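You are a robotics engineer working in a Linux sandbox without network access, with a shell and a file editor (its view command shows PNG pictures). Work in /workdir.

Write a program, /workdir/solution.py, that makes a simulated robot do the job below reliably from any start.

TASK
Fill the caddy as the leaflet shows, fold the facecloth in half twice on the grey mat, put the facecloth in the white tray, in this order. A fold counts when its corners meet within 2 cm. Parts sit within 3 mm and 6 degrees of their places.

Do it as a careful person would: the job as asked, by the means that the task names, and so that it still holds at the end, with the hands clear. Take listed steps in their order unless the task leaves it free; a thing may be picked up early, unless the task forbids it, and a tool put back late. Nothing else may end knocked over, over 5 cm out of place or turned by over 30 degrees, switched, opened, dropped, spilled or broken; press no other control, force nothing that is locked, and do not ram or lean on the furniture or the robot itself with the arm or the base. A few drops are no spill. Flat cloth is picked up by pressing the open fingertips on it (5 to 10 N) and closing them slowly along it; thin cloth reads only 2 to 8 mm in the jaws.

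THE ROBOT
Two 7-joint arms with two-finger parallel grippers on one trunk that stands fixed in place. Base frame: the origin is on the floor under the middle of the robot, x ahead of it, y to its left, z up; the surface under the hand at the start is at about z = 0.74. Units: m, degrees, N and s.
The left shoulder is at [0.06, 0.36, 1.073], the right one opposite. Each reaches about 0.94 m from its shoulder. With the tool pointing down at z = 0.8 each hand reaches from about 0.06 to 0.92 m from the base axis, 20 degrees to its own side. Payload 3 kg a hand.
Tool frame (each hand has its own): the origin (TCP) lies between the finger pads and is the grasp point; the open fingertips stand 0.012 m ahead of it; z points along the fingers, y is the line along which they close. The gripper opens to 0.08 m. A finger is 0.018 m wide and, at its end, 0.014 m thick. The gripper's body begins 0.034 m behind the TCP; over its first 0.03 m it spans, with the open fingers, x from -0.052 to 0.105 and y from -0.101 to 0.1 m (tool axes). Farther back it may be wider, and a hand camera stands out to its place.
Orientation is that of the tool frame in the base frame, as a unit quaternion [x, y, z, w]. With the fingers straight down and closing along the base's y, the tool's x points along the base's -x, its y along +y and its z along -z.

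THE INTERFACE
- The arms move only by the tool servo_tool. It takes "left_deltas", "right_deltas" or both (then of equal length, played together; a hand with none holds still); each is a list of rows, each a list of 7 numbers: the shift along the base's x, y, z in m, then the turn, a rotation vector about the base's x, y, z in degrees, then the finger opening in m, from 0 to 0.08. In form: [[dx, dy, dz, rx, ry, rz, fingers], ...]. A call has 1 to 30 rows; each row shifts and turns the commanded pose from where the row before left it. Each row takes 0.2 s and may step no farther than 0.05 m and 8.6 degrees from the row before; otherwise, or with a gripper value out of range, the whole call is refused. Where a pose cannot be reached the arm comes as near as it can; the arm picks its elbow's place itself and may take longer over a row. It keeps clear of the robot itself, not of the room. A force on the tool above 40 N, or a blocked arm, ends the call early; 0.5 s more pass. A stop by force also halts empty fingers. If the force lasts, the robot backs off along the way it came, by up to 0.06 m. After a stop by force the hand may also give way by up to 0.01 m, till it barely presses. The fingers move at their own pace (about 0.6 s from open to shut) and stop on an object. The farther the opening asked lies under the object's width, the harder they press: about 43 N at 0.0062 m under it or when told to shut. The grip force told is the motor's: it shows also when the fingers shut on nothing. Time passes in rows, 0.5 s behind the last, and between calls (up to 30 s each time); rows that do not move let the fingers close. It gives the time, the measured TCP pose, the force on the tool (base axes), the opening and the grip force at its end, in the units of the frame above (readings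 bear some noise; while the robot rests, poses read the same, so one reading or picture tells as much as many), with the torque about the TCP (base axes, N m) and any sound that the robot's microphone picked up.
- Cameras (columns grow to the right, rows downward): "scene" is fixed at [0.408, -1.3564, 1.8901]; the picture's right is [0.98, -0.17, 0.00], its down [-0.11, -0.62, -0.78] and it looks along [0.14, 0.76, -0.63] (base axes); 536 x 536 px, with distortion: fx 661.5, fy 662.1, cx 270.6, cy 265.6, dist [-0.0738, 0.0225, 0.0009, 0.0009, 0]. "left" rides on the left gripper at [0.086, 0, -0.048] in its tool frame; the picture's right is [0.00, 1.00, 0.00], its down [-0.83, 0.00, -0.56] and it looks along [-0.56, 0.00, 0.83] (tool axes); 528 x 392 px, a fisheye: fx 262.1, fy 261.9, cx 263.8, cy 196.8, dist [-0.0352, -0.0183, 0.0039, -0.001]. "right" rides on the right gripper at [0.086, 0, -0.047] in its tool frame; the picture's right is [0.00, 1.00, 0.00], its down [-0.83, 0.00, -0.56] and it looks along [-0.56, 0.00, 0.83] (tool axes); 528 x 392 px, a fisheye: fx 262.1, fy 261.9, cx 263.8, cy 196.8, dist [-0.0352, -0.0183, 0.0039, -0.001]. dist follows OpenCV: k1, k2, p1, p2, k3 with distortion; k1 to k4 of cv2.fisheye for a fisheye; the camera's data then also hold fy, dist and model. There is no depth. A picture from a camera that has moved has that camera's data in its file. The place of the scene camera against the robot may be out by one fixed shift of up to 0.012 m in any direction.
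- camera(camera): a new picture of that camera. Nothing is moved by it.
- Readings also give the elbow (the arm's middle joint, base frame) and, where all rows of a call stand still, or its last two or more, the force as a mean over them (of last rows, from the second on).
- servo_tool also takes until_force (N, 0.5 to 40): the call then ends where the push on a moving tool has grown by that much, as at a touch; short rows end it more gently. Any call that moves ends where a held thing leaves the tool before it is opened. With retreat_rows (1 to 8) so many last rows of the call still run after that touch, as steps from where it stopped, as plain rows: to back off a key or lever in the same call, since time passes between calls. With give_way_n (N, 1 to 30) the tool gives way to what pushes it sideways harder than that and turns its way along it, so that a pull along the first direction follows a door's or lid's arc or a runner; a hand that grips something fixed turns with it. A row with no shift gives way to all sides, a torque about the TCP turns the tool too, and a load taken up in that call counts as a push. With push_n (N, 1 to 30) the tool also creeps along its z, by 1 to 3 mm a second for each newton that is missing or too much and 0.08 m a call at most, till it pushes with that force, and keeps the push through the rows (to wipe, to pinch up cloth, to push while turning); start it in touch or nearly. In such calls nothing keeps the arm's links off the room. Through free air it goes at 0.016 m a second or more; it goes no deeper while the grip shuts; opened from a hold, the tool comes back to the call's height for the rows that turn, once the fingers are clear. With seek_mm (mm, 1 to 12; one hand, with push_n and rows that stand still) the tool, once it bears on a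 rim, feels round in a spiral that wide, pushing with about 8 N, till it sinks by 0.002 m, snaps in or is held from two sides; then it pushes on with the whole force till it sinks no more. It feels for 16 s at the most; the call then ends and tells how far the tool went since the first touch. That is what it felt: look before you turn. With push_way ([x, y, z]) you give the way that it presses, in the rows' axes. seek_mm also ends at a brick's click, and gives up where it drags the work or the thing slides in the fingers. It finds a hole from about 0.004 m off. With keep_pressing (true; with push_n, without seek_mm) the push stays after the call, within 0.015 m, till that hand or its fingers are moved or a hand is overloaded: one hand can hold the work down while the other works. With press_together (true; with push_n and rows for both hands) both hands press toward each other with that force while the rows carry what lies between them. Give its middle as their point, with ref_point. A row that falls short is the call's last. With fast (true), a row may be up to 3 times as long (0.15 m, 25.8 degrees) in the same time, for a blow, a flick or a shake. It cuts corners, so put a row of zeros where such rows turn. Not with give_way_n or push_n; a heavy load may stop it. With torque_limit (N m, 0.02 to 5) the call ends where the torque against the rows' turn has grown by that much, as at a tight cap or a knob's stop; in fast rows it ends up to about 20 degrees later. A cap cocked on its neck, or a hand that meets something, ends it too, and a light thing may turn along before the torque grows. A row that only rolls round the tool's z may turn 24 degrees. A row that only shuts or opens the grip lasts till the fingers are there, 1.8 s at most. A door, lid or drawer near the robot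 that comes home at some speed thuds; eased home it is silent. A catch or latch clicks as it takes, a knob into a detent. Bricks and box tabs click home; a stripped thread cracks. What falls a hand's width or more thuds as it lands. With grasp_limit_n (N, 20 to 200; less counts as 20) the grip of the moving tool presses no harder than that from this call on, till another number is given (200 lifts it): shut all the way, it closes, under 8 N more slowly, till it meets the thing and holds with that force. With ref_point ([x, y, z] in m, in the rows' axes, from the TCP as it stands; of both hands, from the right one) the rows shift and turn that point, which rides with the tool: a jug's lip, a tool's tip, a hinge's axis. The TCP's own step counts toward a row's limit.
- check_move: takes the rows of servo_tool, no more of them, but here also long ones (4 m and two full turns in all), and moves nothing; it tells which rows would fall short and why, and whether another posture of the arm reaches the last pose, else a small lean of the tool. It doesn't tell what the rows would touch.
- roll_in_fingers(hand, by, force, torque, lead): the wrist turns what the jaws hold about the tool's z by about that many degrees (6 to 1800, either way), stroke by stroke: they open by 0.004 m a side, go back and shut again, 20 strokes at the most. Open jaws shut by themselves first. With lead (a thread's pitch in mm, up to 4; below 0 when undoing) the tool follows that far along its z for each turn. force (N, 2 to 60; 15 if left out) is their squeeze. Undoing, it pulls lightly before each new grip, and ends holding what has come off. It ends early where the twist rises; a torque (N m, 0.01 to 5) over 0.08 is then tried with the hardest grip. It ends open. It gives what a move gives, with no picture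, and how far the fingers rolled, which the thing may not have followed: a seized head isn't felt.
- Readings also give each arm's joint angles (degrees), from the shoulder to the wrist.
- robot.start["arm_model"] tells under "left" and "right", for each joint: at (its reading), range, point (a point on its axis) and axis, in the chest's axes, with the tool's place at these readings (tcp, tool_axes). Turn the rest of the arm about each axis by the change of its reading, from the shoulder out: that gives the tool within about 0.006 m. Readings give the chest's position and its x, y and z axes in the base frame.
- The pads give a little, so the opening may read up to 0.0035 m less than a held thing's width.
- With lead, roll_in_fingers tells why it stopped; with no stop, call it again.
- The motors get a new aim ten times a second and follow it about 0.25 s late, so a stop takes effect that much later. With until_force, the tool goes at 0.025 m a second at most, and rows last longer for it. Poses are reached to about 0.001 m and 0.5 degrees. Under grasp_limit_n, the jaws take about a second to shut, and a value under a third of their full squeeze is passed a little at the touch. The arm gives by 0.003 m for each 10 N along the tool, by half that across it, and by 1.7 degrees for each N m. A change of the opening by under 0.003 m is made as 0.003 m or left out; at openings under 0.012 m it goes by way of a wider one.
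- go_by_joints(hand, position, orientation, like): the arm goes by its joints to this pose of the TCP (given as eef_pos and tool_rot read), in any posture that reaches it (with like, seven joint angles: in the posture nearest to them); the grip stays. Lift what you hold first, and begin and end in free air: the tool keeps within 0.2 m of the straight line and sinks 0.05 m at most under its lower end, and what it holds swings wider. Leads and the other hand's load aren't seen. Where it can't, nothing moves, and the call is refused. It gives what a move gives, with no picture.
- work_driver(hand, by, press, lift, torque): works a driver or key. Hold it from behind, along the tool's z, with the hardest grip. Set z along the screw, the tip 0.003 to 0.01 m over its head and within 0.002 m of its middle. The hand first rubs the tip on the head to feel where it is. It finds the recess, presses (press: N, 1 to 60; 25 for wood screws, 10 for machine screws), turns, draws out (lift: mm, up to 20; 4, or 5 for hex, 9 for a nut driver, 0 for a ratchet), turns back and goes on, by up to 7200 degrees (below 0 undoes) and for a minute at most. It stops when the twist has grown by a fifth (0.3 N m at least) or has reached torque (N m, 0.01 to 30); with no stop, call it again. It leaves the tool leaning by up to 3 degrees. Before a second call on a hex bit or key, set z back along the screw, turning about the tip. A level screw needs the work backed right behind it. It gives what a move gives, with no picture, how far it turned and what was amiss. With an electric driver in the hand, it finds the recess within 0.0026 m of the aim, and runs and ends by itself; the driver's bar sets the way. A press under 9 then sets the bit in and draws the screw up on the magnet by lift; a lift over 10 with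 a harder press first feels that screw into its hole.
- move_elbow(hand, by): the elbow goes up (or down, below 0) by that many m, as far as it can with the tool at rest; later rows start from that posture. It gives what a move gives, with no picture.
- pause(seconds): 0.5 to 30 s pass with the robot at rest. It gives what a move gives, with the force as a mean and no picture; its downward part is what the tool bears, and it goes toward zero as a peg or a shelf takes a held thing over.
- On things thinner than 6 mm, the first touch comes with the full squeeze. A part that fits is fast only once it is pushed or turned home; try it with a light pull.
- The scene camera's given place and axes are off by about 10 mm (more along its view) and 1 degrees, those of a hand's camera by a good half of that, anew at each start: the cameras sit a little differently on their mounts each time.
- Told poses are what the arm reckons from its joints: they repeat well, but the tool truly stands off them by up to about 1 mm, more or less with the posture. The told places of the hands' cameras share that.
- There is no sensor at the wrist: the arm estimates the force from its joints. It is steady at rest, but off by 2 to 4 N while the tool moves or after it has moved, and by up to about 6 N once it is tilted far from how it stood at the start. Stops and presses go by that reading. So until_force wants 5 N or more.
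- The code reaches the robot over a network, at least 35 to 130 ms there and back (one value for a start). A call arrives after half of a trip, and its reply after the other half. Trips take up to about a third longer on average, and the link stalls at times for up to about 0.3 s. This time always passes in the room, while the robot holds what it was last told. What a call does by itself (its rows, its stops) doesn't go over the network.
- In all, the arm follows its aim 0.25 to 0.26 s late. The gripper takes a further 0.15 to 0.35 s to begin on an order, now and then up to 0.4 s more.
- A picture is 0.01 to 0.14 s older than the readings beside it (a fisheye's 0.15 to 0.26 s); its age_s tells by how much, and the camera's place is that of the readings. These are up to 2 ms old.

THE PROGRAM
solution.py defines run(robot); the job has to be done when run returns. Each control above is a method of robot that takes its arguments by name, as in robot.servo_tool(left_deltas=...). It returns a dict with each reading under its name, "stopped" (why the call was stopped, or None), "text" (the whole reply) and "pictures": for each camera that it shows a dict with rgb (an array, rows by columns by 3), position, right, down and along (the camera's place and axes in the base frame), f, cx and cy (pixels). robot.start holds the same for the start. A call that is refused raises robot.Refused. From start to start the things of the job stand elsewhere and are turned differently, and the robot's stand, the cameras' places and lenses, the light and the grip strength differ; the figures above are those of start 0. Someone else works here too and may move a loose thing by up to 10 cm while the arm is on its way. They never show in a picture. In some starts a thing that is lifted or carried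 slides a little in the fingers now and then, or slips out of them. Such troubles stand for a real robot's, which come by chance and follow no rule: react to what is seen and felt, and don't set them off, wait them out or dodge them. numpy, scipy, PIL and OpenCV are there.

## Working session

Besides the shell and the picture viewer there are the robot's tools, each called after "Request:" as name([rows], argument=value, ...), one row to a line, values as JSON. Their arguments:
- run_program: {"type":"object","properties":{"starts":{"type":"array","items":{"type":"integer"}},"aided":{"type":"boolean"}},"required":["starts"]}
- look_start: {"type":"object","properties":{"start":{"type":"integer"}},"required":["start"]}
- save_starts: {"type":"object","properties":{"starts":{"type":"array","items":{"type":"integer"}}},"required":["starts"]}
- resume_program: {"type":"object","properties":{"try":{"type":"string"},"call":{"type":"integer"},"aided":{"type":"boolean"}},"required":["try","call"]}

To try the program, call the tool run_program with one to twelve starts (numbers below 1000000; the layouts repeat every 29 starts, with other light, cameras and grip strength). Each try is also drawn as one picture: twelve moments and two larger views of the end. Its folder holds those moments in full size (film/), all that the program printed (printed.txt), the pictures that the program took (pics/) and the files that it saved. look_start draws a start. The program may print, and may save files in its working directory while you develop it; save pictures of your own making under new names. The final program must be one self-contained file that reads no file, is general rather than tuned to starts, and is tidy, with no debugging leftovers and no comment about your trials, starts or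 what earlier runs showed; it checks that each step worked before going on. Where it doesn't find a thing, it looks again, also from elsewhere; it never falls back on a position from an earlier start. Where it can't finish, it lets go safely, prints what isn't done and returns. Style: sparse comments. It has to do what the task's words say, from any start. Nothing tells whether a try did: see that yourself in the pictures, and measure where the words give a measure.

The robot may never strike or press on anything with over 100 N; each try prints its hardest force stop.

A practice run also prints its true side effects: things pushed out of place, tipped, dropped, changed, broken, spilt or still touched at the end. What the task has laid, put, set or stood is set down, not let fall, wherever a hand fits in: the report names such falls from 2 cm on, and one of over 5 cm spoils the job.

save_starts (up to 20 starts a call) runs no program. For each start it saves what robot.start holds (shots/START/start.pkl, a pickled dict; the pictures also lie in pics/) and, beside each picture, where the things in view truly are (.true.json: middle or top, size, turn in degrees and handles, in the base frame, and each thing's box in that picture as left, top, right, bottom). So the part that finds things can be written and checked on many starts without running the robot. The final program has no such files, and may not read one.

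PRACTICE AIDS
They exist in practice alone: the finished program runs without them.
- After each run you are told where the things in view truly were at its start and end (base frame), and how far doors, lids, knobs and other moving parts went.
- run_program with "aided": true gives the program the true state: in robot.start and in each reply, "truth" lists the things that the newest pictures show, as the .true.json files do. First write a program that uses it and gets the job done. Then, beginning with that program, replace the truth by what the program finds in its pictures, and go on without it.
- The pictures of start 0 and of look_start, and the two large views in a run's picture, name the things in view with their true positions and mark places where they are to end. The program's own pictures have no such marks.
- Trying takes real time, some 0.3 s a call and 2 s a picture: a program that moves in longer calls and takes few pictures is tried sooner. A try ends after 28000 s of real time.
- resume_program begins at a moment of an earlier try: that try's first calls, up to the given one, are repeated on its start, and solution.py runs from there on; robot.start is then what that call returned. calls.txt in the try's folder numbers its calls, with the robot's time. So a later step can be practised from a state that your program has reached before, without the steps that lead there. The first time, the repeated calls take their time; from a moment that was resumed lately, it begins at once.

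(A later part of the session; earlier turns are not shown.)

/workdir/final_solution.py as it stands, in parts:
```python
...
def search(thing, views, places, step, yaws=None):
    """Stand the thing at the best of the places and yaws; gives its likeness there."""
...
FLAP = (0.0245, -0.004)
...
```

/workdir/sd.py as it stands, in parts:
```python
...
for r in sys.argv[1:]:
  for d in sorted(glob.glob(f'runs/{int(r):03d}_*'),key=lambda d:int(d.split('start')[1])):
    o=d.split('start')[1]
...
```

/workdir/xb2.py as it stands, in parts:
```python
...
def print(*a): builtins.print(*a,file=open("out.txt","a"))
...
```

View /workdir/v/m.png

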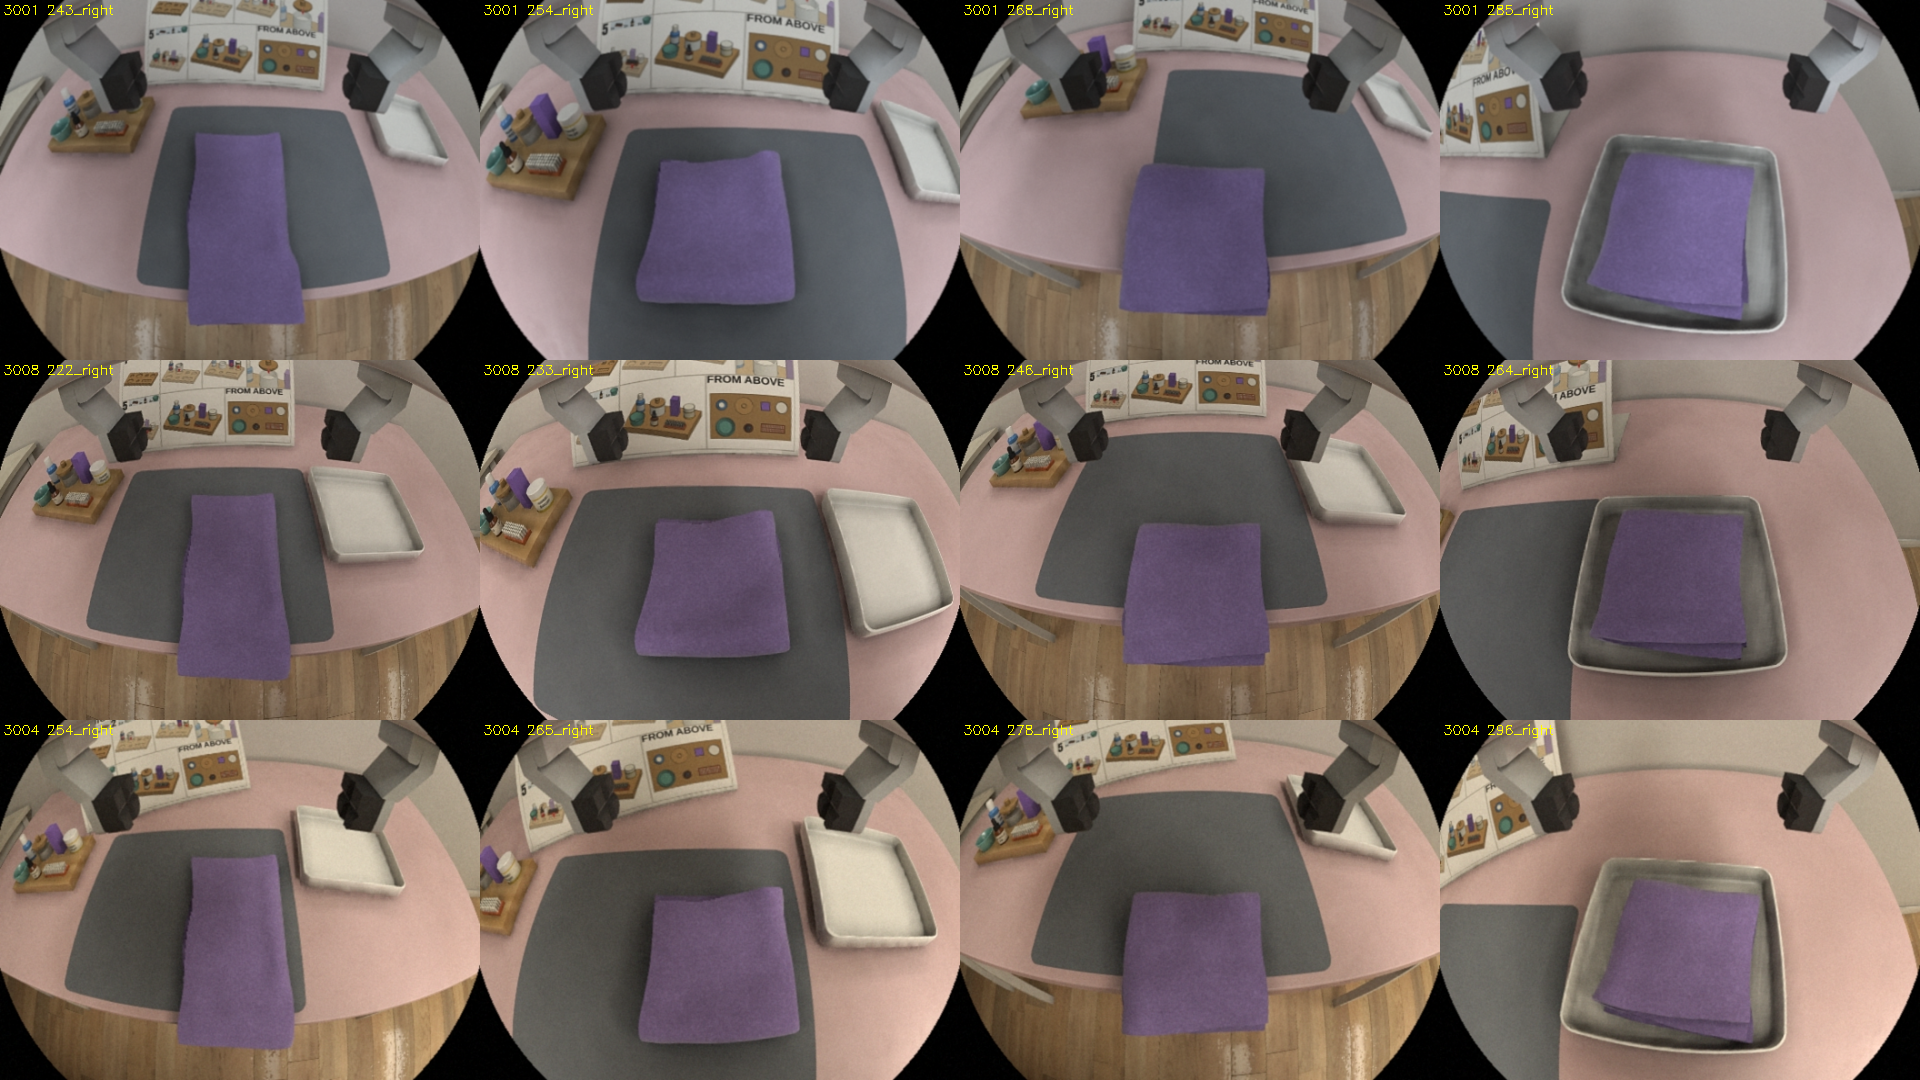

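```bash
cd /workdir && grep -n "trace\|peek\|truth_cloth\|V\[" src/60_cloth.py; python3 -c "from mkx2 import mk; mk({},base=dict(snap=0,quit=1,n=6))"; wc solution.py
```

```text
39:            patch, count = traced_patch(rough, views, z)
41:                trace('outline', self.folds, np.round(patch.corners * 1000, 1).tolist(), patch.size * 1000, patch.yaw)
42:                truth_cloth(self.folds)
51:        near, _ = traced_patch(patch, [self.arms.look(hand) for hand in HANDS], CLOTH[self.folds][1])
52:        trace('near', _, np.round((near.corners - patch.corners) * 1000, 1).tolist())
77:        trace('holds', [self.arms.opening(hand) for hand in HANDS])
152:            trace('off', turn, off * 1000)
176:        peek(self, 'right', 'clamp', 0)
248:            trace('tray', tray.support, (tray.p - planned.p) * 1000, wrap(tray.yaw - planned.yaw, 90))
256:        peek(self, 'right', 'laid', yaw)
269:        if patch: trace('outline', 2, np.round(patch.corners * 1000, 1).tolist(), patch.size * 1000, patch.yaw, 'IN', (patch.middle - tray.p[:2]) * 1000, tray.yaw)
270:        truth_cloth(2)
284:            if self.folds >= V['stop']: return
289:                trace('TROUBLE', trouble)
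 1620  9779 82951 solution.py
```

Request:
run_program(starts=[3001,3002,3004,3007,3008,3010], aided=true)

```text
start 3001: the program ran to its end; ended at 224 s after 96 calls; force stops 0; side effects: none; picture: runs/100_start3001/film.png
truly, at the start (base frame, m): manicure caddy middle [0.82, 0.175, 0.752], turned -93.0 degrees; hand mist bottle middle [0.655, 0.064, 0.783], turned -158.0 degrees; cotton pad jar middle [0.716, 0.367, 0.765], turned -76.0 degrees; buffer block middle [0.652, 0.151, 0.782], turned -165.0 degrees; hand balm tub middle [0.641, 0.231, 0.766], turned -68.0 degrees; finger bowl middle [0.56, 0.382, 0.757], turned -40.0 degrees; cuticle oil dropper middle [0.583, 0.189, 0.775], turned -34.0 degrees; scrubbing brush middle [0.574, 0.106, 0.752], turned -91.0 degrees; wooden jar lid middle [0.655, -0.453, 0.753], turned -117.0 degrees; facecloth middle [0.706, -0.186, 0.743], its own corners [[0.537, -0.055, 0.743], [0.584, -0.352, 0.743], [0.865, -0.313, 0.743], [0.818, -0.016, 0.744]], 100% lying open; grey mat top [0.695, -0.16, 0.74], turned -90.0 degrees; tray top [0.832, -0.497, 0.744], turned -96.0 degrees
truly, at the end (base frame, m): manicure caddy middle [0.82, 0.175, 0.752], turned -93.0 degrees; hand mist bottle middle [0.655, 0.064, 0.783], turned -158.0 degrees; cotton pad jar middle [0.716, 0.367, 0.765], turned -76.0 degrees; buffer block middle [0.652, 0.151, 0.782], turned -165.0 degrees; hand balm tub middle [0.641, 0.231, 0.766], turned -68.0 degrees; finger bowl middle [0.56, 0.382, 0.757], turned -40.0 degrees; cuticle oil dropper middle [0.583, 0.189, 0.775], turned -34.0 degrees; scrubbing brush middle [0.574, 0.106, 0.752], turned -91.0 degrees; wooden jar lid middle [0.655, -0.453, 0.753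], turned -117.0 degrees; facecloth middle [0.835, -0.497, 0.757], its own corners [[0.75, -0.55, 0.752], [0.742, -0.541, 0.76], [0.752, -0.54, 0.765], [0.759, -0.545, 0.747]], 28% lying open; grey mat top [0.695, -0.16, 0.74], turned -90.0 degrees; tray top [0.832, -0.497, 0.744], turned -96.0 degrees; white tray middle [0.832, -0.497, 0.755], turned -96.0 degrees

start 3002: the program ran to its end; ended at 230 s after 104 calls; force stops 0; side effects: none; picture: runs/100_start3002/film.png
truly, at the start (base frame, m): manicure caddy middle [0.793, 0.304, 0.752], turned -96.0 degrees; hand mist bottle middle [0.659, 0.256, 0.783], turned -3.0 degrees; cotton pad jar middle [0.617, 0.348, 0.765], turned -52.0 degrees; buffer block middle [0.775, 0.468, 0.782], turned 155.0 degrees; hand balm tub middle [0.713, 0.137, 0.766], turned 90.0 degrees; finger bowl middle [0.551, 0.221, 0.757], turned -64.0 degrees; cuticle oil dropper middle [0.623, 0.167, 0.775], turned -82.0 degrees; scrubbing brush middle [0.651, 0.415, 0.752], turned 179.0 degrees; wooden jar lid middle [0.612, -0.34, 0.753], turned -9.0 degrees; facecloth middle [0.72, -0.062, 0.743], its own corners [[0.564, 0.085, 0.743], [0.583, -0.215, 0.743], [0.866, -0.204, 0.743], [0.848, 0.096, 0.744]], 100% lying open; grey mat top [0.695, -0.06, 0.74], turned -90.0 degrees; tray top [0.795, -0.416, 0.744], turned -103.0 degrees
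truly, at the end (base frame, m): manicure caddy middle [0.793, 0.304, 0.752], turned -96.0 degrees; hand mist bottle middle [0.659, 0.256, 0.783], turned -3.0 degrees; cotton pad jar middle [0.617, 0.348, 0.765], turned -52.0 degrees; buffer block middle [0.775, 0.468, 0.782], turned 155.0 degrees; hand balm tub middle [0.713, 0.137, 0.766], turned 90.0 degrees; finger bowl middle [0.551, 0.221, 0.757], turned -64.0 degrees; cuticle oil dropper middle [0.623, 0.167, 0.775], turned -82.0 degrees; scrubbing brush middle [0.651, 0.415, 0.752], turned 179.0 degrees; wooden jar lid middle [0.612, -0.34, 0.753], turned -9.0 degrees; facecloth middle [0.793, -0.418, 0.758], its own corners [[0.7, -0.455, 0.752], [0.697, -0.449, 0.76], [0.711, -0.45, 0.766], [0.709, -0.447, 0.747]], 27% lying open; grey mat top [0.695, -0.06, 0.74], turned -90.0 degrees; tray top [0.795, -0.416, 0.744], turned -103.0 degrees; white tray middle [0.795, -0.416, 0.755], turned -103.0 degrees

start 3004: the program ran to its end; ended at 237 s after 97 calls; force stops 0; side effects: none; picture: runs/100_start3004/film.png
truly, at the start (base frame, m): manicure caddy middle [0.835, 0.34, 0.752], turned -87.0 degrees; hand mist bottle middle [0.665, 0.371, 0.783], turned -71.0 degrees; cotton pad jar middle [0.675, 0.274, 0.765], turned -107.0 degrees; buffer block middle [0.804, 0.542, 0.782], turned 50.0 degrees; hand balm tub middle [0.689, 0.184, 0.766], turned -1.0 degrees; finger bowl middle [0.66, 0.518, 0.757], turned 9.0 degrees; cuticle oil dropper middle [0.766, 0.18, 0.775], turned -162.0 degrees; scrubbing brush middle [0.608, 0.403, 0.752], turned 86.0 degrees; wooden jar lid middle [0.663, -0.336, 0.753], turned -51.0 degrees; facecloth middle [0.773, -0.036, 0.743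], its own corners [[0.626, 0.12, 0.743], [0.626, -0.181, 0.743], [0.91, -0.187, 0.743], [0.91, 0.114, 0.744]], 100% lying open; grey mat top [0.745, -0.01, 0.74], turned -90.0 degrees; tray top [0.857, -0.311, 0.744], turned -95.0 degrees; white tray middle [0.857, -0.311, 0.755], turned -95.0 degrees
truly, at the end (base frame, m): manicure caddy middle [0.835, 0.34, 0.752], turned -87.0 degrees; hand mist bottle middle [0.665, 0.371, 0.783], turned -71.0 degrees; cotton pad jar middle [0.675, 0.274, 0.765], turned -107.0 degrees; buffer block middle [0.804, 0.542, 0.782], turned 50.0 degrees; hand balm tub middle [0.689, 0.184, 0.766], turned -1.0 degrees; finger bowl middle [0.66, 0.518, 0.757], turned 9.0 degrees; cuticle oil dropper middle [0.766, 0.18, 0.775], turned -162.0 degrees; scrubbing brush middle [0.608, 0.403, 0.752], turned 86.0 degrees; wooden jar lid middle [0.663, -0.336, 0.753], turned -51.0 degrees; facecloth middle [0.856, -0.313, 0.756], its own corners [[0.763, -0.364, 0.752], [0.763, -0.356, 0.761], [0.778, -0.355, 0.765], [0.776, -0.359, 0.747]], 28% lying open; grey mat top [0.745, -0.01, 0.74], turned -90.0 degrees; tray top [0.857, -0.311, 0.744], turned -95.0 degrees; white tray middle [0.857, -0.311, 0.755], turned -95.0 degrees

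start 3007: the program ran to its end; ended at 230 s after 96 calls; force stops 0; side effects: none; picture: runs/100_start3007/film.png
truly, at the start (base frame, m): manicure caddy middle [0.846, 0.371, 0.752], turned 89.0 degrees; hand mist bottle middle [0.745, 0.457, 0.783], turned -81.0 degrees; cotton pad jar middle [0.789, 0.578, 0.765], turned 2.0 degrees; buffer block middle [0.651, 0.233, 0.782], turned -4.0 degrees; hand balm tub middle [0.715, 0.239, 0.766], turned -69.0 degrees; finger bowl middle [0.62, 0.525, 0.757], turned 3.0 degrees; cuticle oil dropper middle [0.676, 0.429, 0.775], turned 143.0 degrees; scrubbing brush middle [0.673, 0.369, 0.752], turned 167.0 degrees; wooden jar lid middle [0.614, -0.297, 0.753], turned -117.0 degrees; facecloth middle [0.769, 0.021, 0.743], its own corners [[0.63, 0.184, 0.743], [0.615, -0.117, 0.743], [0.898, -0.136, 0.743], [0.913, 0.164, 0.744]], 100% lying open; grey mat top [0.745, 0.04, 0.74], turned -90.0 degrees; tray top [0.787, -0.31, 0.744], turned -93.0 degrees
truly, at the end (base frame, m): manicure caddy middle [0.846, 0.371, 0.752], turned 89.0 degrees; hand mist bottle middle [0.745, 0.457, 0.783], turned -81.0 degrees; cotton pad jar middle [0.789, 0.578, 0.765], turned 2.0 degrees; buffer block middle [0.651, 0.233, 0.782], turned -4.0 degrees; hand balm tub middle [0.715, 0.239, 0.766], turned -69.0 degrees; finger bowl middle [0.62, 0.525, 0.757], turned 3.0 degrees; cuticle oil dropper middle [0.676, 0.429, 0.775], turned 143.0 degrees; scrubbing brush middle [0.673, 0.369, 0.752], turned 167.0 degrees; wooden jar lid middle [0.614, -0.297, 0.753], turned -117.0 degrees; facecloth middle [0.782, -0.313, 0.756], its own corners [[0.697, -0.371, 0.753], [0.696, -0.367, 0.761], [0.709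, -0.367, 0.765], [0.706, -0.364, 0.747]], 28% lying open; grey mat top [0.745, 0.04, 0.74], turned -90.0 degrees; tray top [0.787, -0.31, 0.744], turned -93.0 degrees; white tray middle [0.787, -0.31, 0.755], turned -93.0 degrees

start 3008: the program ran to its end; ended at 229 s after 96 calls; force stops 0; side effects: none; picture: runs/100_start3008/film.png
truly, at the start (base frame, m): manicure caddy middle [0.806, 0.32, 0.752], turned -99.0 degrees; hand mist bottle middle [0.563, 0.36, 0.783], turned 103.0 degrees; cotton pad jar middle [0.687, 0.5, 0.765], turned -40.0 degrees; buffer block middle [0.649, 0.417, 0.782], turned -33.0 degrees; hand balm tub middle [0.652, 0.201, 0.766], turned 165.0 degrees; finger bowl middle [0.56, 0.437, 0.757], turned 159.0 degrees; cuticle oil dropper middle [0.667, 0.256, 0.775], turned 149.0 degrees; scrubbing brush middle [0.666, 0.36, 0.752], turned 4.0 degrees; wooden jar lid middle [0.56, -0.293, 0.753], turned 117.0 degrees; facecloth middle [0.706, 0.012, 0.743], its own corners [[0.557, 0.166, 0.743], [0.561, -0.135, 0.743], [0.845, -0.137, 0.743], [0.841, 0.164, 0.744]], 100% lying open; grey mat top [0.695, -0.01, 0.74], turned -90.0 degrees; tray top [0.741, -0.296, 0.744], turned -89.0 degrees; white tray middle [0.741, -0.296, 0.755], turned -89.0 degrees
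truly, at the end (base frame, m): manicure caddy middle [0.806, 0.32, 0.752], turned -99.0 degrees; hand mist bottle middle [0.563, 0.36, 0.783], turned 103.0 degrees; cotton pad jar middle [0.687, 0.5, 0.765], turned -40.0 degrees; buffer block middle [0.649, 0.417, 0.782], turned -33.0 degrees; hand balm tub middle [0.652, 0.201, 0.766], turned 165.0 degrees; finger bowl middle [0.56, 0.437, 0.757], turned 159.0 degrees; cuticle oil dropper middle [0.667, 0.256, 0.775], turned 149.0 degrees; scrubbing brush middle [0.666, 0.36, 0.752], turned 4.0 degrees; wooden jar lid middle [0.56, -0.293, 0.753], turned 117.0 degrees; facecloth middle [0.738, -0.296, 0.756], its own corners [[0.655, -0.36, 0.753], [0.656, -0.352, 0.76], [0.669, -0.351, 0.766], [0.662, -0.354, 0.747]], 27% lying open; grey mat top [0.695, -0.01, 0.74], turned -90.0 degrees; tray top [0.741, -0.296, 0.744], turned -89.0 degrees; white tray middle [0.741, -0.296, 0.755], turned -89.0 degrees

start 3010: the program ran to its end; ended at 224 s after 97 calls; force stops 0; side effects: none; picture: runs/100_start3010/film.png
truly, at the start (base frame, m): manicure caddy middle [0.792, 0.383, 0.752], turned -93.0 degrees; hand mist bottle middle [0.63, 0.521, 0.783], turned 171.0 degrees; cotton pad jar middle [0.652, 0.334, 0.765], turned -125.0 degrees; buffer block middle [0.659, 0.246, 0.782], turned -154.0 degrees; hand balm tub middle [0.665, 0.435, 0.766], turned 70.0 degrees; finger bowl middle [0.722, 0.555, 0.757], turned -92.0 degrees; cuticle oil dropper middle [0.56, 0.239, 0.775], turned 11.0 degrees; scrubbing brush middle [0.565, 0.346, 0.752], turned 65.0 degrees; wooden jar lid middle [0.611, -0.345, 0.753], turned -136.0 degrees; facecloth middle [0.733, 0.01, 0.743], its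 own corners [[0.574, 0.154, 0.743], [0.599, -0.146, 0.743], [0.882, -0.129, 0.743], [0.857, 0.171, 0.744]], 100% lying open; grey mat top [0.695, 0.04, 0.74], turned -90.0 degrees; tray top [0.809, -0.289, 0.744], turned -118.0 degrees
truly, at the end (base frame, m): manicure caddy middle [0.792, 0.383, 0.752], turned -93.0 degrees; hand mist bottle middle [0.63, 0.521, 0.783], turned 171.0 degrees; cotton pad jar middle [0.652, 0.334, 0.765], turned -125.0 degrees; buffer block middle [0.659, 0.246, 0.782], turned -154.0 degrees; hand balm tub middle [0.665, 0.435, 0.766], turned 70.0 degrees; finger bowl middle [0.722, 0.555, 0.757], turned -92.0 degrees; cuticle oil dropper middle [0.56, 0.239, 0.775], turned 11.0 degrees; scrubbing brush middle [0.565, 0.346, 0.752], turned 65.0 degrees; wooden jar lid middle [0.611, -0.345, 0.753], turned -136.0 degrees; facecloth middle [0.806, -0.296, 0.759], its own corners [[0.708, -0.304, 0.752], [0.705, -0.297, 0.76], [0.716, -0.308, 0.764], [0.719, -0.3, 0.747]], 27% lying open; grey mat top [0.695, 0.04, 0.74], turned -90.0 degrees; tray top [0.809, -0.289, 0.744], turned -118.0 degrees; white tray middle [0.809, -0.289, 0.755], turned -118.0 degrees
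```

```bash
cd /workdir && python3 sd.py 100; for s in 3001 3008 3010; do grep -h "%%\|##" runs/100_start$s/out.txt | tail -9; done
```

```text
3001  L-12,3 R-4,2 L3,11 R1,4 op5.0 =(-11,3)(-9,14)(-7,6)M17 t72 =(-12,5)(-9,18)(-8,11)M21 t72 op9.0
    TRAY(5,4) =(-7,8)(0,17)(3,8)M17 t76
3002  L-14,3 R-4,3 L2,12 R0,5 op4.9 =(-13,3)(-10,11)(-7,1)M15 t72 =(-11,5)(-11,13)(-8,6)M17 t71 op9.2
    TRAY(1,3) =(-11,6)(-6,10)(-2,-3)M14 t77
3004  L-13,3 R-6,3 L3,13 R1,6 op5.3 =(-13,5)(-9,12)(-5,0)M15 t75 =(-12,6)(-9,14)(-5,6)M17 t72 op9.9
    TRAY(2,1) =(-8,11)(0,13)(4,-1)M17 t72
3007  L-14,3 R-4,3 L2,14 R0,4 op5.1 =(-14,4)(-12,10)(-10,-1)M15 t74 =(-13,6)(-14,12)(-12,5)M18 t72 op9.6
    TRAY(0,1) =(-8,8)(-5,9)(-3,-3)M13 t73
3008  L-12,3 R-5,3 L3,11 R1,5 op5.0 =(-11,4)(-8,9)(-5,-1)M12 t73 =(-11,5)(-9,12)(-7,4)M15 t71 op9.2
    TRAY(0,2) =(-7,6)(1,6)(4,-7)M17 t73
3010  L-12,3 R-2,2 L3,12 R0,3 op5.0 =(-11,4)(-7,14)(-8,-2)M16 t73 =(-11,5)(-7,18)(-9,4)M19 t73 op9.0
    TRAY(2,-3) =(-10,6)(-6,13)(-8,-2)M16 t80
53.6 ## 0 [[537, -55], [584, -352], [865, -313], [818, -16]] top 0.745 1.0
102.0 ## 1 [[574, -6], [572, -307], [576, -309], [586, -9]] top 0.758 0.53
118.8 ## 1 [[780, -45], [482, -54], [481, -58], [777, -56]] top 0.759 0.51
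131.4 %% clamp 1 [[284, 58, 2], [-17, 48, -3], [-19, 42, -7], [281, 47, -4]] 5.0 34.5 2.9 16
144.8 ## 2 [[778, -44], [789, -46], [781, -48], [775, -55]] top 0.772 0.29
176.8 ## 2 [[484, -104], [471, -102], [478, -100], [489, -92]] top 0.772 0.26
191.3 %% clamp 2 [[-5, -31, 13], [-5, -24, 27], [1, -22, 25], [-5, -24, 0]] 9.0 34.2 -1.1 20
209.2 %% laid 2 [[-8, -29, 11], [-13, -21, 25], [-5, -18, 25], [-5, -21, 0]] 8.7 34.4 2.9 23
221.5 ## 2 [[750, -550], [742, -541], [752, -540], [759, -545]] top 0.776 0.28
54.4 ## 0 [[557, 166], [561, -135], [845, -137], [841, 164]] top 0.745 1.0
103.2 ## 1 [[570, 143], [570, -158], [575, -161], [582, 140]] top 0.758 0.53
120.8 ## 1 [[777, 21], [484, 15], [483, 10], [774, 10]] top 0.758 0.51
134.7 %% clamp 1 [[282, 55, 1], [-13, 48, -1], [-16, 43, -5], [279, 44, -5]] 5.0 37.9 2.5 16
148.2 ## 2 [[777, 21], [783, 18], [773, 15], [774, 10]] top 0.773 0.27
179.6 ## 2 [[478, -109], [471, -107], [479, -105], [483, -98]] top 0.771 0.26
195.0 %% clamp 2 [[-1, -30, 21], [-3, -23, 29], [5, -21, 23], [-5, -23, 9]] 9.2 38.4 -0.7 20
212.2 %% laid 2 [[-10, -29, 16], [-17, -23, 21], [-7, -21, 20], [-10, -22, 4]] 9.0 37.5 0.8 23
226.0 ## 2 [[655, -360], [656, -352], [669, -351], [662, -354]] top 0.773 0.27
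54.0 ## 0 [[574, 154], [599, -146], [882, -129], [857, 171]] top 0.745 1.0
102.8 ## 1 [[571, 193], [571, -108], [573, -110], [583, 190]] top 0.758 0.53
122.3 ## 1 [[773, 25], [482, 18], [482, 15], [770, 13]] top 0.758 0.51
135.1 %% clamp 1 [[279, 56, 2], [-16, 47, -2], [-19, 41, -6], [276, 44, -4]] 5.0 34.9 -0.4 16
148.3 ## 2 [[773, 24], [784, 21], [768, 21], [770, 13]] top 0.773 0.27
178.7 ## 2 [[481, -109], [468, -105], [482, -107], [486, -98]] top 0.773 0.27
194.3 %% clamp 2 [[-4, -31, 20], [-5, -22, 33], [6, -26, 23], [-6, -22, 5]] 9.0 35.0 0.4 20
210.4 %% laid 2 [[-9, -28, 16], [-16, -22, 28], [-2, -26, 26], [-7, -21, 4]] 8.8 35.3 0.0 23
221.6 ## 2 [[708, -304], [705, -297], [716, -308], [719, -300]] top 0.78 0.27
```

```bash
cd /workdir && for s in 3001 3004 3008 3010; do echo $s $(grep camera runs/099_start$s/calls.txt | tail -10 | cut -d' ' -f1); done; cat > solution.py <<'E'
def run(robot):
    r=robot.camera(camera='right')
    print([t['own_corners'] for t in r['truth'] if t['name']=='facecloth'])
E
```

```text
3001 185 198 206 216 218 228 234 237 244 246
3004 193 206 215 225 227 237 243 246 253 255
3008 166 179 187 197 199 209 215 218 225 227
3010 166 179 188 198 200 210 216 219 226 228
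```

Request:
resume_program(try="099_start3008", call=209, aided=true)

```text
start 3008: the program ran to its end; ended at 432 s after 1 calls; force stops 0; side effects: none; picture: runs/101_start3008/film.png
truly, at the start (base frame, m): manicure caddy middle [0.806, 0.32, 0.752], turned -99.0 degrees; hand mist bottle middle [0.563, 0.36, 0.783], turned 103.0 degrees; cotton pad jar middle [0.687, 0.5, 0.765], turned -40.0 degrees; buffer block middle [0.649, 0.417, 0.782], turned -33.0 degrees; hand balm tub middle [0.652, 0.201, 0.766], turned 165.0 degrees; finger bowl middle [0.56, 0.437, 0.757], turned 159.0 degrees; cuticle oil dropper middle [0.667, 0.256, 0.775], turned 149.0 degrees; scrubbing brush middle [0.666, 0.36, 0.752], turned 4.0 degrees; wooden jar lid middle [0.56, -0.293, 0.753], turned 117.0 degrees; facecloth middle [0.706, 0.012, 0.743], its own corners [[0.557, 0.166, 0.743], [0.561, -0.135, 0.743], [0.845, -0.137, 0.743], [0.841, 0.164, 0.744]], 100% lying open; grey mat top [0.695, -0.01, 0.74], turned -90.0 degrees; tray top [0.741, -0.296, 0.744], turned -89.0 degrees; white tray middle [0.741, -0.296, 0.755], turned -89.0 degrees
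truly, at the end (base frame, m): manicure caddy middle [0.802, 0.318, 0.752], turned -99.0 degrees; hand mist bottle middle [0.847, 0.397, 0.794], turned 109.0 degrees; cotton pad jar middle [0.836, 0.336, 0.777], turned -29.0 degrees; buffer block middle [0.828, 0.274, 0.79], turned -99.0 degrees; hand balm tub middle [0.821, 0.226, 0.778], turned -132.0 degrees; finger bowl middle [0.782, 0.398, 0.772], turned 104.0 degrees; cuticle oil dropper middle [0.769, 0.334, 0.787], turned 148.0 degrees; scrubbing brush middle [0.759, 0.262, 0.77], turned 81.0 degrees; wooden jar lid middle [0.836, 0.336, 0.808], turned 156.0 degrees; facecloth middle [0.547, -0.039, 0.751], its own corners [[0.482, -0.108, 0.732], [0.468, -0.106, 0.732], [0.479, -0.108, 0.75], [0.486, -0.096, 0.729]], 28% lying open; grey mat top [0.695, -0.01, 0.74], turned -90.0 degrees; tray top [0.741, -0.296, 0.744], turned -89.0 degrees; white tray middle [0.741, -0.296, 0.755], turned -89.0 degrees
[[[0.482, -0.108, 0.732], [0.468, -0.106, 0.732], [0.479, -0.108, 0.75], [0.486, -0.096, 0.729]]]
```

Request:
resume_program(try="099_start3004", call=237, aided=true)

```text
start 3004: the program ran to its end; ended at 485 s after 1 calls; force stops 0; side effects: none; picture: runs/102_start3004/film.png
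truly, at the start (base frame, m): manicure caddy middle [0.835, 0.34, 0.752], turned -87.0 degrees; hand mist bottle middle [0.665, 0.371, 0.783], turned -71.0 degrees; cotton pad jar middle [0.675, 0.274, 0.765], turned -107.0 degrees; buffer block middle [0.804, 0.542, 0.782], turned 50.0 degrees; hand balm tub middle [0.689, 0.184, 0.766], turned -1.0 degrees; finger bowl middle [0.66, 0.518, 0.757], turned 9.0 degrees; cuticle oil dropper middle [0.766, 0.18, 0.775], turned -162.0 degrees; scrubbing brush middle [0.608, 0.403, 0.752], turned 86.0 degrees; wooden jar lid middle [0.663, -0.336, 0.753], turned -51.0 degrees; facecloth middle [0.773, -0.036, 0.743], its own corners [[0.626, 0.12, 0.743], [0.626, -0.181, 0.743], [0.91, -0.187, 0.743], [0.91, 0.114, 0.744]], 100% lying open; grey mat top [0.745, -0.01, 0.74], turned -90.0 degrees; tray top [0.857, -0.311, 0.744], turned -95.0 degrees; white tray middle [0.857, -0.311, 0.755], turned -95.0 degrees
truly, at the end (base frame, m): manicure caddy middle [0.828, 0.335, 0.752], turned -89.0 degrees; hand mist bottle middle [0.859, 0.421, 0.794], turned -67.0 degrees; cotton pad jar middle [0.858, 0.358, 0.777], turned -35.0 degrees; buffer block middle [0.861, 0.295, 0.79], turned 1.0 degrees; hand balm tub middle [0.862, 0.248, 0.778], turned 11.0 degrees; finger bowl middle [0.792, 0.409, 0.772], turned -41.0 degrees; cuticle oil dropper middle [0.791, 0.345, 0.787], turned -148.0 degrees; scrubbing brush middle [0.794, 0.272, 0.77], turned 91.0 degrees; wooden jar lid middle [0.858, 0.357, 0.808], turned 7.0 degrees; facecloth middle [0.59, -0.037, 0.749], its own corners [[0.527, -0.108, 0.718], [0.521, -0.106, 0.725], [0.528, -0.104, 0.746], [0.534, -0.097, 0.713]], 26% lying open; grey mat top [0.745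, -0.01, 0.74], turned -90.0 degrees; tray top [0.857, -0.311, 0.744], turned -95.0 degrees; white tray middle [0.857, -0.311, 0.755], turned -95.0 degrees
[[[0.527, -0.108, 0.718], [0.521, -0.106, 0.725], [0.528, -0.104, 0.746], [0.534, -0.097, 0.713]]]
```

```bash
cd /workdir && cp final_solution.py solution.py; grep -H "^FLAP" runs/0{8,9}*/solution.py runs/100*/solution.py | sed 's/_start[0-9]*//' | uniq -c; grep -v "^[0-9. ]*\(near\|holds\)" runs/100_start3001/out.txt | tail -22 | cut -c1-200
```

```text
      8 runs/093/solution.py:FLAP = (0.023, -0.002)
      1 runs/094/solution.py:FLAP = (0.023, -0.002)
      1 runs/095/solution.py:FLAP = (0.023, -0.002)
      8 runs/096/solution.py:FLAP = (0.023, -0.003)
      8 runs/097/solution.py:FLAP = (0.023, -0.003)
     12 runs/098/solution.py:FLAP = (0.025, -0.003)
     12 runs/099/solution.py:FLAP = (0.0245, -0.004)
      6 runs/100/solution.py:FLAP = (0.0245, -0.004)
144.8 ## 2 [[778, -44], [789, -46], [781, -48], [775, -55]] top 0.772 0.29
148.0   pic 18 call 65 into_tray 
148.0 off -179.7 [172.3 -76.4]
156.6   call 69 press r [0.7187, -0.1128, 0.7662] F[-1.0, -0.6, 7.1] op0.0697 g0.1 
163.1   call 70 drag r [0.698, -0.1039, 0.7644] F[2.9, -1.7, 8.4] op0.0697 g0.0 
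169.7   call 71 drag r [0.5629, -0.0466, 0.7649] F[1.8, -1.7, 8.0] op0.0697 g0.0 
171.3   call 72 drag r [0.5397, -0.0369, 0.7639] F[1.5, -2.3, 7.2] op0.07 g0.1 
176.8   pic 19 call 75 outline 
176.8 outline 2 [[468.4, 30.7], [473.6, -99.2], [629.7, -107.7], [623.9, 34.5]] [155.8 136.1] 0.62
176.8 ## 2 [[484, -104], [471, -102], [478, -100], [489, -92]] top 0.772 0.26
176.8 off -0.62 [1.9 3.4]
191.3   pic 20 call 81 peek 
191.3 %% clamp 2 [[-5, -31, 13], [-5, -24, 27], [1, -22, 25], [-5, -24, 0]] 9.0 34.2 -1.1 20
191.3   pic 21 call 82 layer_left 
201.5   pic 22 call 85 into_tray 
201.5 tray 0.883 [-0.5  0.3  0. ] -0.127
209.2   pic 23 call 88 peek 
209.2 %% laid 2 [[-8, -29, 11], [-13, -21, 25], [-5, -18, 25], [-5, -21, 0]] 8.7 34.4 2.9 23
218.7   pic 24 call 93 is_in_tray 
221.5   pic 25 call 95 is_in_tray 
221.5 outline 2 [[778.5, -401.5], [742.3, -546.5], [899.5, -585.7], [935.7, -440.8]] [162.  149.4] -14.036 IN [5.2 3.8] -6.079
221.5 ## 2 [[750, -550], [742, -541], [752, -540], [759, -545]] top 0.776 0.28
```

```bash
cd /workdir && cat > fl.py <<'E'
import glob,re,sys,numpy as np
def arr(l): return np.array(eval(l[l.index('[['):l.index(']]')+2]),float)
rows=[]
for r in sys.argv[1:]:
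  for d in sorted(glob.glob(f'runs/{int(r):03d}_*')):
    F=eval(re.search(r'^FLAP = (.*)',open(d+'/solution.py').read(),re.M).group(1))
    L=open(d+'/out.txt').read().split('\n')
    k=[i for i,l in enumerate(L) if '%% clamp 1' in l]
    if not k: continue
    k=k[-1]
    P=arr([l for l in L[:k] if ' outline 1' in l][-1]); T=arr([l for l in L[:k] if ' ## 1' in l][-1]); C=arr(L[k])
    m=[l for l in L[k:] if ' ## 2' in l]
    if not m: continue
    M=arr(m[0]); Q=arr([l for l in L[k:] if ' outline 2' in l][0])
    tcp=T[0]-C[0,:2]
    tr=[l for l in L[k:] if ' ## 2' in l][-1]
    o=(M-M[3])[:,0]-1000*(0.0245-F[0])*-1
    print(d[5:],'tcpx %.0f'%tcp[0],'depth',C[1:3,0],'z',C[1:3,2],'near meas-true',(P[0,0]-T[1,0]).round(1),'far',(P[3,0]-T[0,0]).round(1),'len',T[0,0]-T[1,0],T[3,0]-T[2,0],'moved',(M[0]-T[0])[0],'-> c1 %.1f c2 %.1f'%(o[1],o[2]),'seen %.1f'%(Q[3,0]-P[3,0]))
    rows.append([C[1,0],C[2,0],C[1,2],P[0,0]-T[1,0],P[3,0]-T[0,0],T[0,0]-T[1,0],Q[3,0]-P[3,0],o[1],o[2],(o[1]+o[2])/2])
R=np.array(rows); print(R.mean(0).round(1),R.std(0).round(1)); print(np.corrcoef(R.T)[-3:].round(2))
E
python3 fl.py 96 97 98 100
```

```text
096_start322 tcpx 496 depth [-16. -19.] z [-4. -8.] near meas-true 0.2 far 2.1 len 297.0 296.0 moved -1.0 -> c1 13.5 c2 5.5 seen 6.7
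096_start324 tcpx 493 depth [-13. -16.] z [ 1. -3.] near meas-true 0.2 far 1.4 len 292.0 289.0 moved 1.0 -> c1 7.5 c2 -2.5 seen 5.0
096_start326 tcpx 495 depth [-18. -20.] z [-3. -7.] near meas-true 1.6 far 1.7 len 298.0 295.0 moved -2.0 -> c1 14.5 c2 6.5 seen 9.5
096_start328 tcpx 495 depth [-15. -18.] z [-4. -9.] near meas-true 0.2 far 0.1 len 297.0 295.0 moved 0.0 -> c1 9.5 c2 -1.5 seen 6.8
096_start335 tcpx 495 depth [-17. -19.] z [-4. -8.] near meas-true 0.5 far 1.7 len 294.0 294.0 moved 0.0 -> c1 9.5 c2 -1.5 seen 6.5
096_start338 tcpx 495 depth [-19. -20.] z [-3. -8.] near meas-true 1.1 far 1.5 len 297.0 295.0 moved -2.0 -> c1 13.5 c2 2.5 seen 8.2
096_start343 tcpx 495 depth [-16. -18.] z [ 4. -1.] near meas-true 1.1 far 1.8 len 297.0 296.0 moved -1.0 -> c1 10.5 c2 -0.5 seen 5.3
096_start344 tcpx 494 depth [-13. -17.] z [-5. -8.] near meas-true -0.4 far 1.5 len 297.0 296.0 moved 0.0 -> c1 10.5 c2 1.5 seen 4.1
097_start322 tcpx 495 depth [-16. -18.] z [ 2. -1.] near meas-true 1.0 far 0.9 len 298.0 296.0 moved -2.0 -> c1 14.5 c2 5.5 seen 8.6
097_start324 tcpx 494 depth [ -9. -14.] z [13.  0.] near meas-true -0.8 far 1.2 len 290.0 288.0 moved 0.0 -> c1 17.5 c2 3.5 seen 11.3
097_start326 tcpx 495 depth [-17. -19.] z [-4. -8.] near meas-true 1.2 far 1.4 len 298.0 296.0 moved -1.0 -> c1 12.5 c2 2.5 seen 8.0
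097_start328 tcpx 495 depth [-14. -17.] z [-4. -8.] near meas-true 0.9 far 0.6 len 298.0 296.0 moved 0.0 -> c1 9.5 c2 -0.5 seen 4.6
097_start335 tcpx 493 depth [-15. -17.] z [-3. -7.] near meas-true 0.7 far 1.5 len 294.0 293.0 moved 0.0 -> c1 6.5 c2 -2.5 seen 3.9
097_start338 tcpx 495 depth [-19. -20.] z [-3. -8.] near meas-true 0.4 far 0.9 len 297.0 295.0 moved -2.0 -> c1 10.5 c2 0.5 seen 6.4
097_start343 tcpx 496 depth [-17. -20.] z [-5. -9.] near meas-true 1.7 far 1.9 len 297.0 295.0 moved -1.0 -> c1 12.5 c2 2.5 seen 7.5
097_start344 tcpx 496 depth [-16. -19.] z [-5. -9.] near meas-true -0.1 far 2.3 len 298.0 296.0 moved -3.0 -> c1 14.5 c2 5.5 seen 6.4
098_start2001 tcpx 494 depth [-13. -16.] z [-5. -9.] near meas-true 1.2 far 2.9 len 298.0 297.0 moved 0.0 -> c1 5.5 c2 -4.5 seen 2.5
098_start2003 tcpx 494 depth [-15. -18.] z [ 1. -3.] near meas-true -1.1 far 1.7 len 290.0 287.0 moved 0.0 -> c1 7.5 c2 -3.5 seen 4.9
098_start2004 tcpx 495 depth [-14. -18.] z [-6. -9.] near meas-true 1.2 far 2.1 len 297.0 295.0 moved 1.0 -> c1 6.5 c2 -3.5 seen 4.6
098_start2005 tcpx 544 depth [-15. -17.] z [ 0. -4.] near meas-true 1.1 far 0.7 len 291.0 288.0 moved -1.0 -> c1 9.5 c2 -1.5 seen 6.8
098_start2006 tcpx 494 depth [-12. -15.] z [ 1. -4.] near meas-true -1.1 far 1.3 len 290.0 290.0 moved 1.0 -> c1 4.5 c2 -6.5 seen 3.7
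098_start2007 tcpx 495 depth [-15. -18.] z [ 2. -2.] near meas-true 1.4 far 1.7 len 297.0 295.0 moved 0.0 -> c1 7.5 c2 -2.5 seen 4.4
098_start2008 tcpx 494 depth [-17. -19.] z [-2. -6.] near meas-true -0.7 far 0.6 len 298.0 294.0 moved 0.0 -> c1 6.5 c2 -4.5 seen 4.3
098_start2009 tcpx 543 depth [-15. -17.] z [-2. -6.] near meas-true -1.0 far 0.7 len 291.0 289.0 moved -2.0 -> c1 9.5 c2 -1.5 seen 6.3
098_start2010 tcpx 495 depth [-16. -20.] z [-5. -9.] near meas-true 0.5 far 1.2 len 297.0 294.0 moved -1.0 -> c1 5.5 c2 -5.5 seen 3.3
098_start2011 tcpx 496 depth [-15. -19.] z [-5. -8.] near meas-true 1.3 far 3.6 len 297.0 296.0 moved 0.0 -> c1 7.5 c2 -3.5 seen 3.3
098_start2012 tcpx 495 depth [-12. -16.] z [ 2. -1.] near meas-true -0.2 far 0.8 len 292.0 291.0 moved 0.0 -> c1 6.5 c2 -4.5 seen 5.3
100_start3001 tcpx 496 depth [-17. -19.] z [-3. -7.] near meas-true 2.8 far 1.6 len 298.0 296.0 moved -2.0 -> c1 14.0 c2 6.0 seen 10.4
100_start3002 tcpx 495 depth [-19. -20.] z [-4. -9.] near meas-true 1.4 far 1.5 len 296.0 294.0 moved -1.0 -> c1 10.0 c2 1.0 seen 7.4
100_start3004 tcpx 544 depth [-14. -17.] z [4. 0.] near meas-true 1.2 far 0.6 len 291.0 289.0 moved -1.0 -> c1 11.0 c2 0.0 seen 7.4
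100_start3007 tcpx 544 depth [-15. -17.] z [ 1. -4.] near meas-true 0.6 far 1.1 len 289.0 287.0 moved -12.0 -> c1 8.0 c2 -2.0 seen -5.2
100_start3008 tcpx 495 depth [-13. -16.] z [-1. -5.] near meas-true 1.1 far 2.1 len 293.0 291.0 moved 0.0 -> c1 9.0 c2 -1.0 seen 6.8
100_start3010 tcpx 494 depth [-16. -19.] z [-2. -6.] near meas-true -1.1 far 0.7 len 291.0 288.0 moved 0.0 -> c1 14.0 c2 -2.0 seen 12.0
[-15.2 -17.9  -1.5   0.5   1.4 295.    6.   10.   -0.4   4.8] [2.2 1.6 3.8 0.9 0.7 3.1 3.  3.2 3.5 3.3]
[[-0.23 -0.24  0.21  0.13 -0.08  0.16  0.72  1.    0.9   0.97]
 [-0.34 -0.33  0.01  0.35  0.06  0.37  0.56  0.9   1.    0.98]
 [-0.3  -0.3   0.11  0.25 -0.01  0.28  0.65  0.97  0.98  1.  ]]
```

```bash
cd /workdir && sed -i 's/-1000\*(0.0245-F\[0\])\*-1/-1000*(0.0245-F[0])/' fl.py && cat >> fl.py <<'E'
E
python3 - <<'E'
import re
s=open('/workdir/fl.py').read()
s=s.replace("Q[3,0]-P[3,0],o[1]","(M[0]-T[0])[0],o[1]")
s+='''
for cols in ([0],[3],[6],[0,3,4],[0,2,3,4,5],[0,3,4,6],[0,1,2,3,4,5,6]):
    k=R[:,6]>-6; A=np.c_[R[k][:,cols],np.ones(k.sum())]; w=np.linalg.lstsq(A,R[k,-1],rcond=None)[0]; print(cols,w.round(2),(A@w-R[k,-1]).std().round(2))
'''
open('/workdir/fl.py','w').write(s)
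E
python3 fl.py 96 97 98 100 | tail -12
```

```text
100_start3010 tcpx 494 depth [-16. -19.] z [-2. -6.] near meas-true -1.1 far 0.7 len 291.0 288.0 moved 0.0 -> c1 14.0 c2 -2.0 seen 12.0
[-15.2 -17.9  -1.5   0.5   1.4 295.   -1.    8.9  -1.5   3.7] [2.2 1.6 3.8 0.9 0.7 3.1 2.2 2.6 2.7 2.6]
[[-0.14 -0.18  0.27  0.09 -0.05 -0.05 -0.19  1.    0.84  0.96]
 [-0.3  -0.31  0.02  0.39  0.12  0.25 -0.28  0.84  1.    0.96]
 [-0.23 -0.25  0.15  0.26  0.04  0.11 -0.25  0.96  0.96  1.  ]]
[0] [-0.27 -0.44] 2.52
[3] [0.7  3.32] 2.5
[6] [-1.7   2.64] 1.97
[0, 3, 4] [-0.18  0.57 -0.12  0.88] 2.47
[0, 2, 3, 4, 5] [ -0.46   0.31   0.48   0.37   0.03 -12.22] 2.29
[0, 3, 4, 6] [ 0.35  0.37  0.1  -2.07  7.48] 1.86
[0, 1, 2, 3, 4, 5, 6] [ 0.86 -1.17  0.18  0.62  0.16 -0.17 -1.96 45.73] 1.67
```

```bash
cd /workdir && cat > fl2.py <<'E'
import glob,re,sys,numpy as np
def arr(l): return np.array(eval(l[l.index('[['):l.index(']]')+2]),float)
def stack(P,c):
    k=np.argmin(np.linalg.norm(P-c.mean(0),axis=1)); e=P[k-1]-P[k]+P[k-2]-P[k-3]; a=np.arctan2(e[1],e[0])
    return (c-c[3])@np.array([[np.cos(a),-np.sin(a)],[np.sin(a),np.cos(a)]])
rows=[]
for r in sys.argv[1:]:
  for d in sorted(glob.glob(f'runs/{int(r):03d}_*')):
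    L=open(d+'/out.txt').read().split('\n')
    k=[i for i,l in enumerate(L) if '%% clamp 1' in l]
    if not k: continue
    k=k[-1]
    P=arr([l for l in L[:k] if ' outline 1' in l][-1])
    T=[arr(l) for l in L[k:] if ' ## 2' in l]; Q=[arr(l) for l in L[k:] if ' outline 2' in l]
    if len(T)<3 or ' IN ' not in ''.join(L[k:]): continue
    m,s,f=stack(Q[0],T[0]),stack(Q[-2],T[-2]),stack(Q[-1],T[-1])
    cl=arr([l for l in L[k:] if '%% clamp 2' in l][-1]); 
    q=Q[0]; e=Q[-2]
    row=[q[3,0]-P[3,0],q[2,0]-P[2,0],np.linalg.norm(q[3]-q[0]),np.linalg.norm(q[2]-q[1]),np.linalg.norm(e[3]-e[0]),np.linalg.norm(e[2]-e[1]),m[1:3,1].mean(),s[1:3,1].mean(),(cl[1:3,2]-cl[3,2]).mean(),f[1:3,1].mean()]
    print(d[5:],np.round(row,1)); rows.append(row)
R=np.array(rows); print(R.mean(0).round(1),R.std(0).round(1)); print(np.corrcoef(R.T)[-4:].round(2))
for cols in ([0],[1],[2],[0,2],[0,1,2,3],[4,5],[0,4,5],[6],[7],[8]):
    k=R[:,0]>0; A=np.c_[R[k][:,cols],np.ones(k.sum())]; w=np.linalg.lstsq(A,R[k,-1],rcond=None)[0]; print(cols,w.round(2),(A@w-R[k,-1]).std().round(2))
E
python3 fl2.py 96 97 98 100
```

```text
096_start322 [  6.7  20.4 151.3 163.6 156.8 155.9   8.3   8.3  19.    2.1]
096_start324 [  5.   11.9 154.3 159.9 154.3 152.9   1.5   5.7  12.   -3.4]
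096_start326 [  9.5  24.3 153.3 164.9 155.5 158.    9.5  10.5  74.5  54.1]
096_start328 [  6.8  18.9 152.9 162.7 155.6 154.7   3.1   5.7  14.   -2.4]
096_start335 [  6.5  22.  153.4 164.1 156.2 152.6   3.5   6.6  16.   -2.8]
096_start338 [  8.2  18.6 153.1 163.  156.4 157.6   6.8   8.5  19.5   4.7]
096_start343 [  5.3  14.  152.7 160.4 154.8 155.    3.9   5.5  11.5  -6.3]
096_start344 [  4.1  16.7 152.7 163.7 155.9 156.9   5.    5.5  15.5  -1. ]
097_start322 [  8.6  22.1 153.  165.9 155.7 155.7   9.   11.7  24.5   9.6]
097_start324 [ 11.3  15.3 156.9 160.4 154.4 156.1   9.5  12.6  25.   10.9]
097_start326 [  8.   21.2 153.5 163.4 156.2 155.1   6.5   8.   20.5   3.7]
097_start328 [  4.6  15.8 152.  160.6 156.1 151.1   3.5   8.5  18.    4.5]
097_start335 [  3.9  19.6 152.9 162.9 156.1 150.    1.6   6.5  17.    1. ]
097_start338 [  6.4  19.6 152.1 162.9 155.3 153.4   4.6   9.5  19.5   6.5]
097_start343 [  7.5  19.2 151.7 162.6 155.3 155.3   6.5  13.9  23.5   6.1]
097_start344 [  6.4  21.3 152.9 165.9 156.9 155.1   8.8  12.2  23.   11.3]
098_start2001 [  2.5  14.3 152.9 161.3 154.9 149.7   1.4   9.1  16.    0.6]
098_start2003 [  4.9  16.2 153.  161.8 156.5 154.5   3.2   7.6  16.5   1.5]
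098_start2004 [  4.6  16.1 153.3 162.  155.4 153.3   2.5   6.5  14.5  -0.5]
098_start2005 [  6.8  15.2 152.7 160.3 154.7 154.    5.1   8.7  19.5   0.9]
098_start2006 [  3.7  13.  153.9 160.2 153.7 149.9   0.5   7.5  13.5  -4.5]
098_start2007 [  4.4  14.6 153.9 161.2 155.1 151.1   3.6   9.1  18.5   3. ]
098_start2008 [  4.3  14.5 153.1 161.1 150.8 153.    1.6  12.9  19.5   5.7]
098_start2009 [  6.3  17.6 153.8 161.7 157.3 154.3   5.4   9.7  20.5   3.2]
098_start2010 [  3.3  13.1 154.4 161.3 153.6 150.4   1.1   8.   16.5  -0.3]
098_start2011 [  3.3  14.2 154.5 161.9 155.6 151.6   3.2   8.5  18.5   0.3]
098_start2012 [  5.3  11.1 154.8 159.5 153.9 148.8   1.9   9.   18.5  -0.5]
100_start3001 [ 10.4  23.  152.8 163.7 155.5 156.3  10.3  14.9  26.   12.7]
100_start3002 [  7.4  19.  151.5 162.7 156.6 154.    6.1   9.7  20.5   3.8]
100_start3004 [  7.4  15.3 154.1 160.  153.7 153.3   6.   10.1  20.5   6.2]
100_start3007 [ -5.2   9.1 153.  158.3 155.3 150.5   4.5   8.9  18.    3. ]
100_start3008 [  6.8  14.6 153.5 160.9 155.5 155.7   4.3   8.   17.   -0.3]
100_start3010 [ 12.   20.  155.3 163.9 156.1 158.8   6.4  11.1  23.    5.3]
[  6.   17.  153.3 162.1 155.3 153.8   4.8   9.   20.3   4.2] [ 3.   3.6  1.1  1.8  1.2  2.6  2.7  2.4 10.2  9.9]
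[[ 0.63  0.66 -0.07  0.56  0.42  0.75  1.    0.6   0.55  0.6 ]
 [ 0.41  0.32  0.07  0.24 -0.15  0.28  0.6   1.    0.4   0.48]
 [ 0.38  0.5   0.02  0.4   0.08  0.41  0.55  0.4   1.    0.98]
 [ 0.38  0.52  0.    0.42  0.07  0.43  0.6   0.48  0.98  1.  ]]
[0] [ 2.11 -9.09] 8.77
[1] [  1.63 -23.85] 8.36
[2] [0.02 1.25] 10.02
[0, 2] [  2.2   -0.91 129.93] 8.71
[0, 1, 2, 3] [   0.27    2.27    1.93   -1.17 -143.31] 7.97
[4, 5] [  -0.81    1.86 -155.83] 8.99
[0, 4, 5] [  1.58  -0.68   0.74 -13.3 ] 8.68
[6] [ 2.2  -6.34] 8.03
[7] [  2.   -13.87] 8.78
[8] [  0.95 -15.13] 1.9
```

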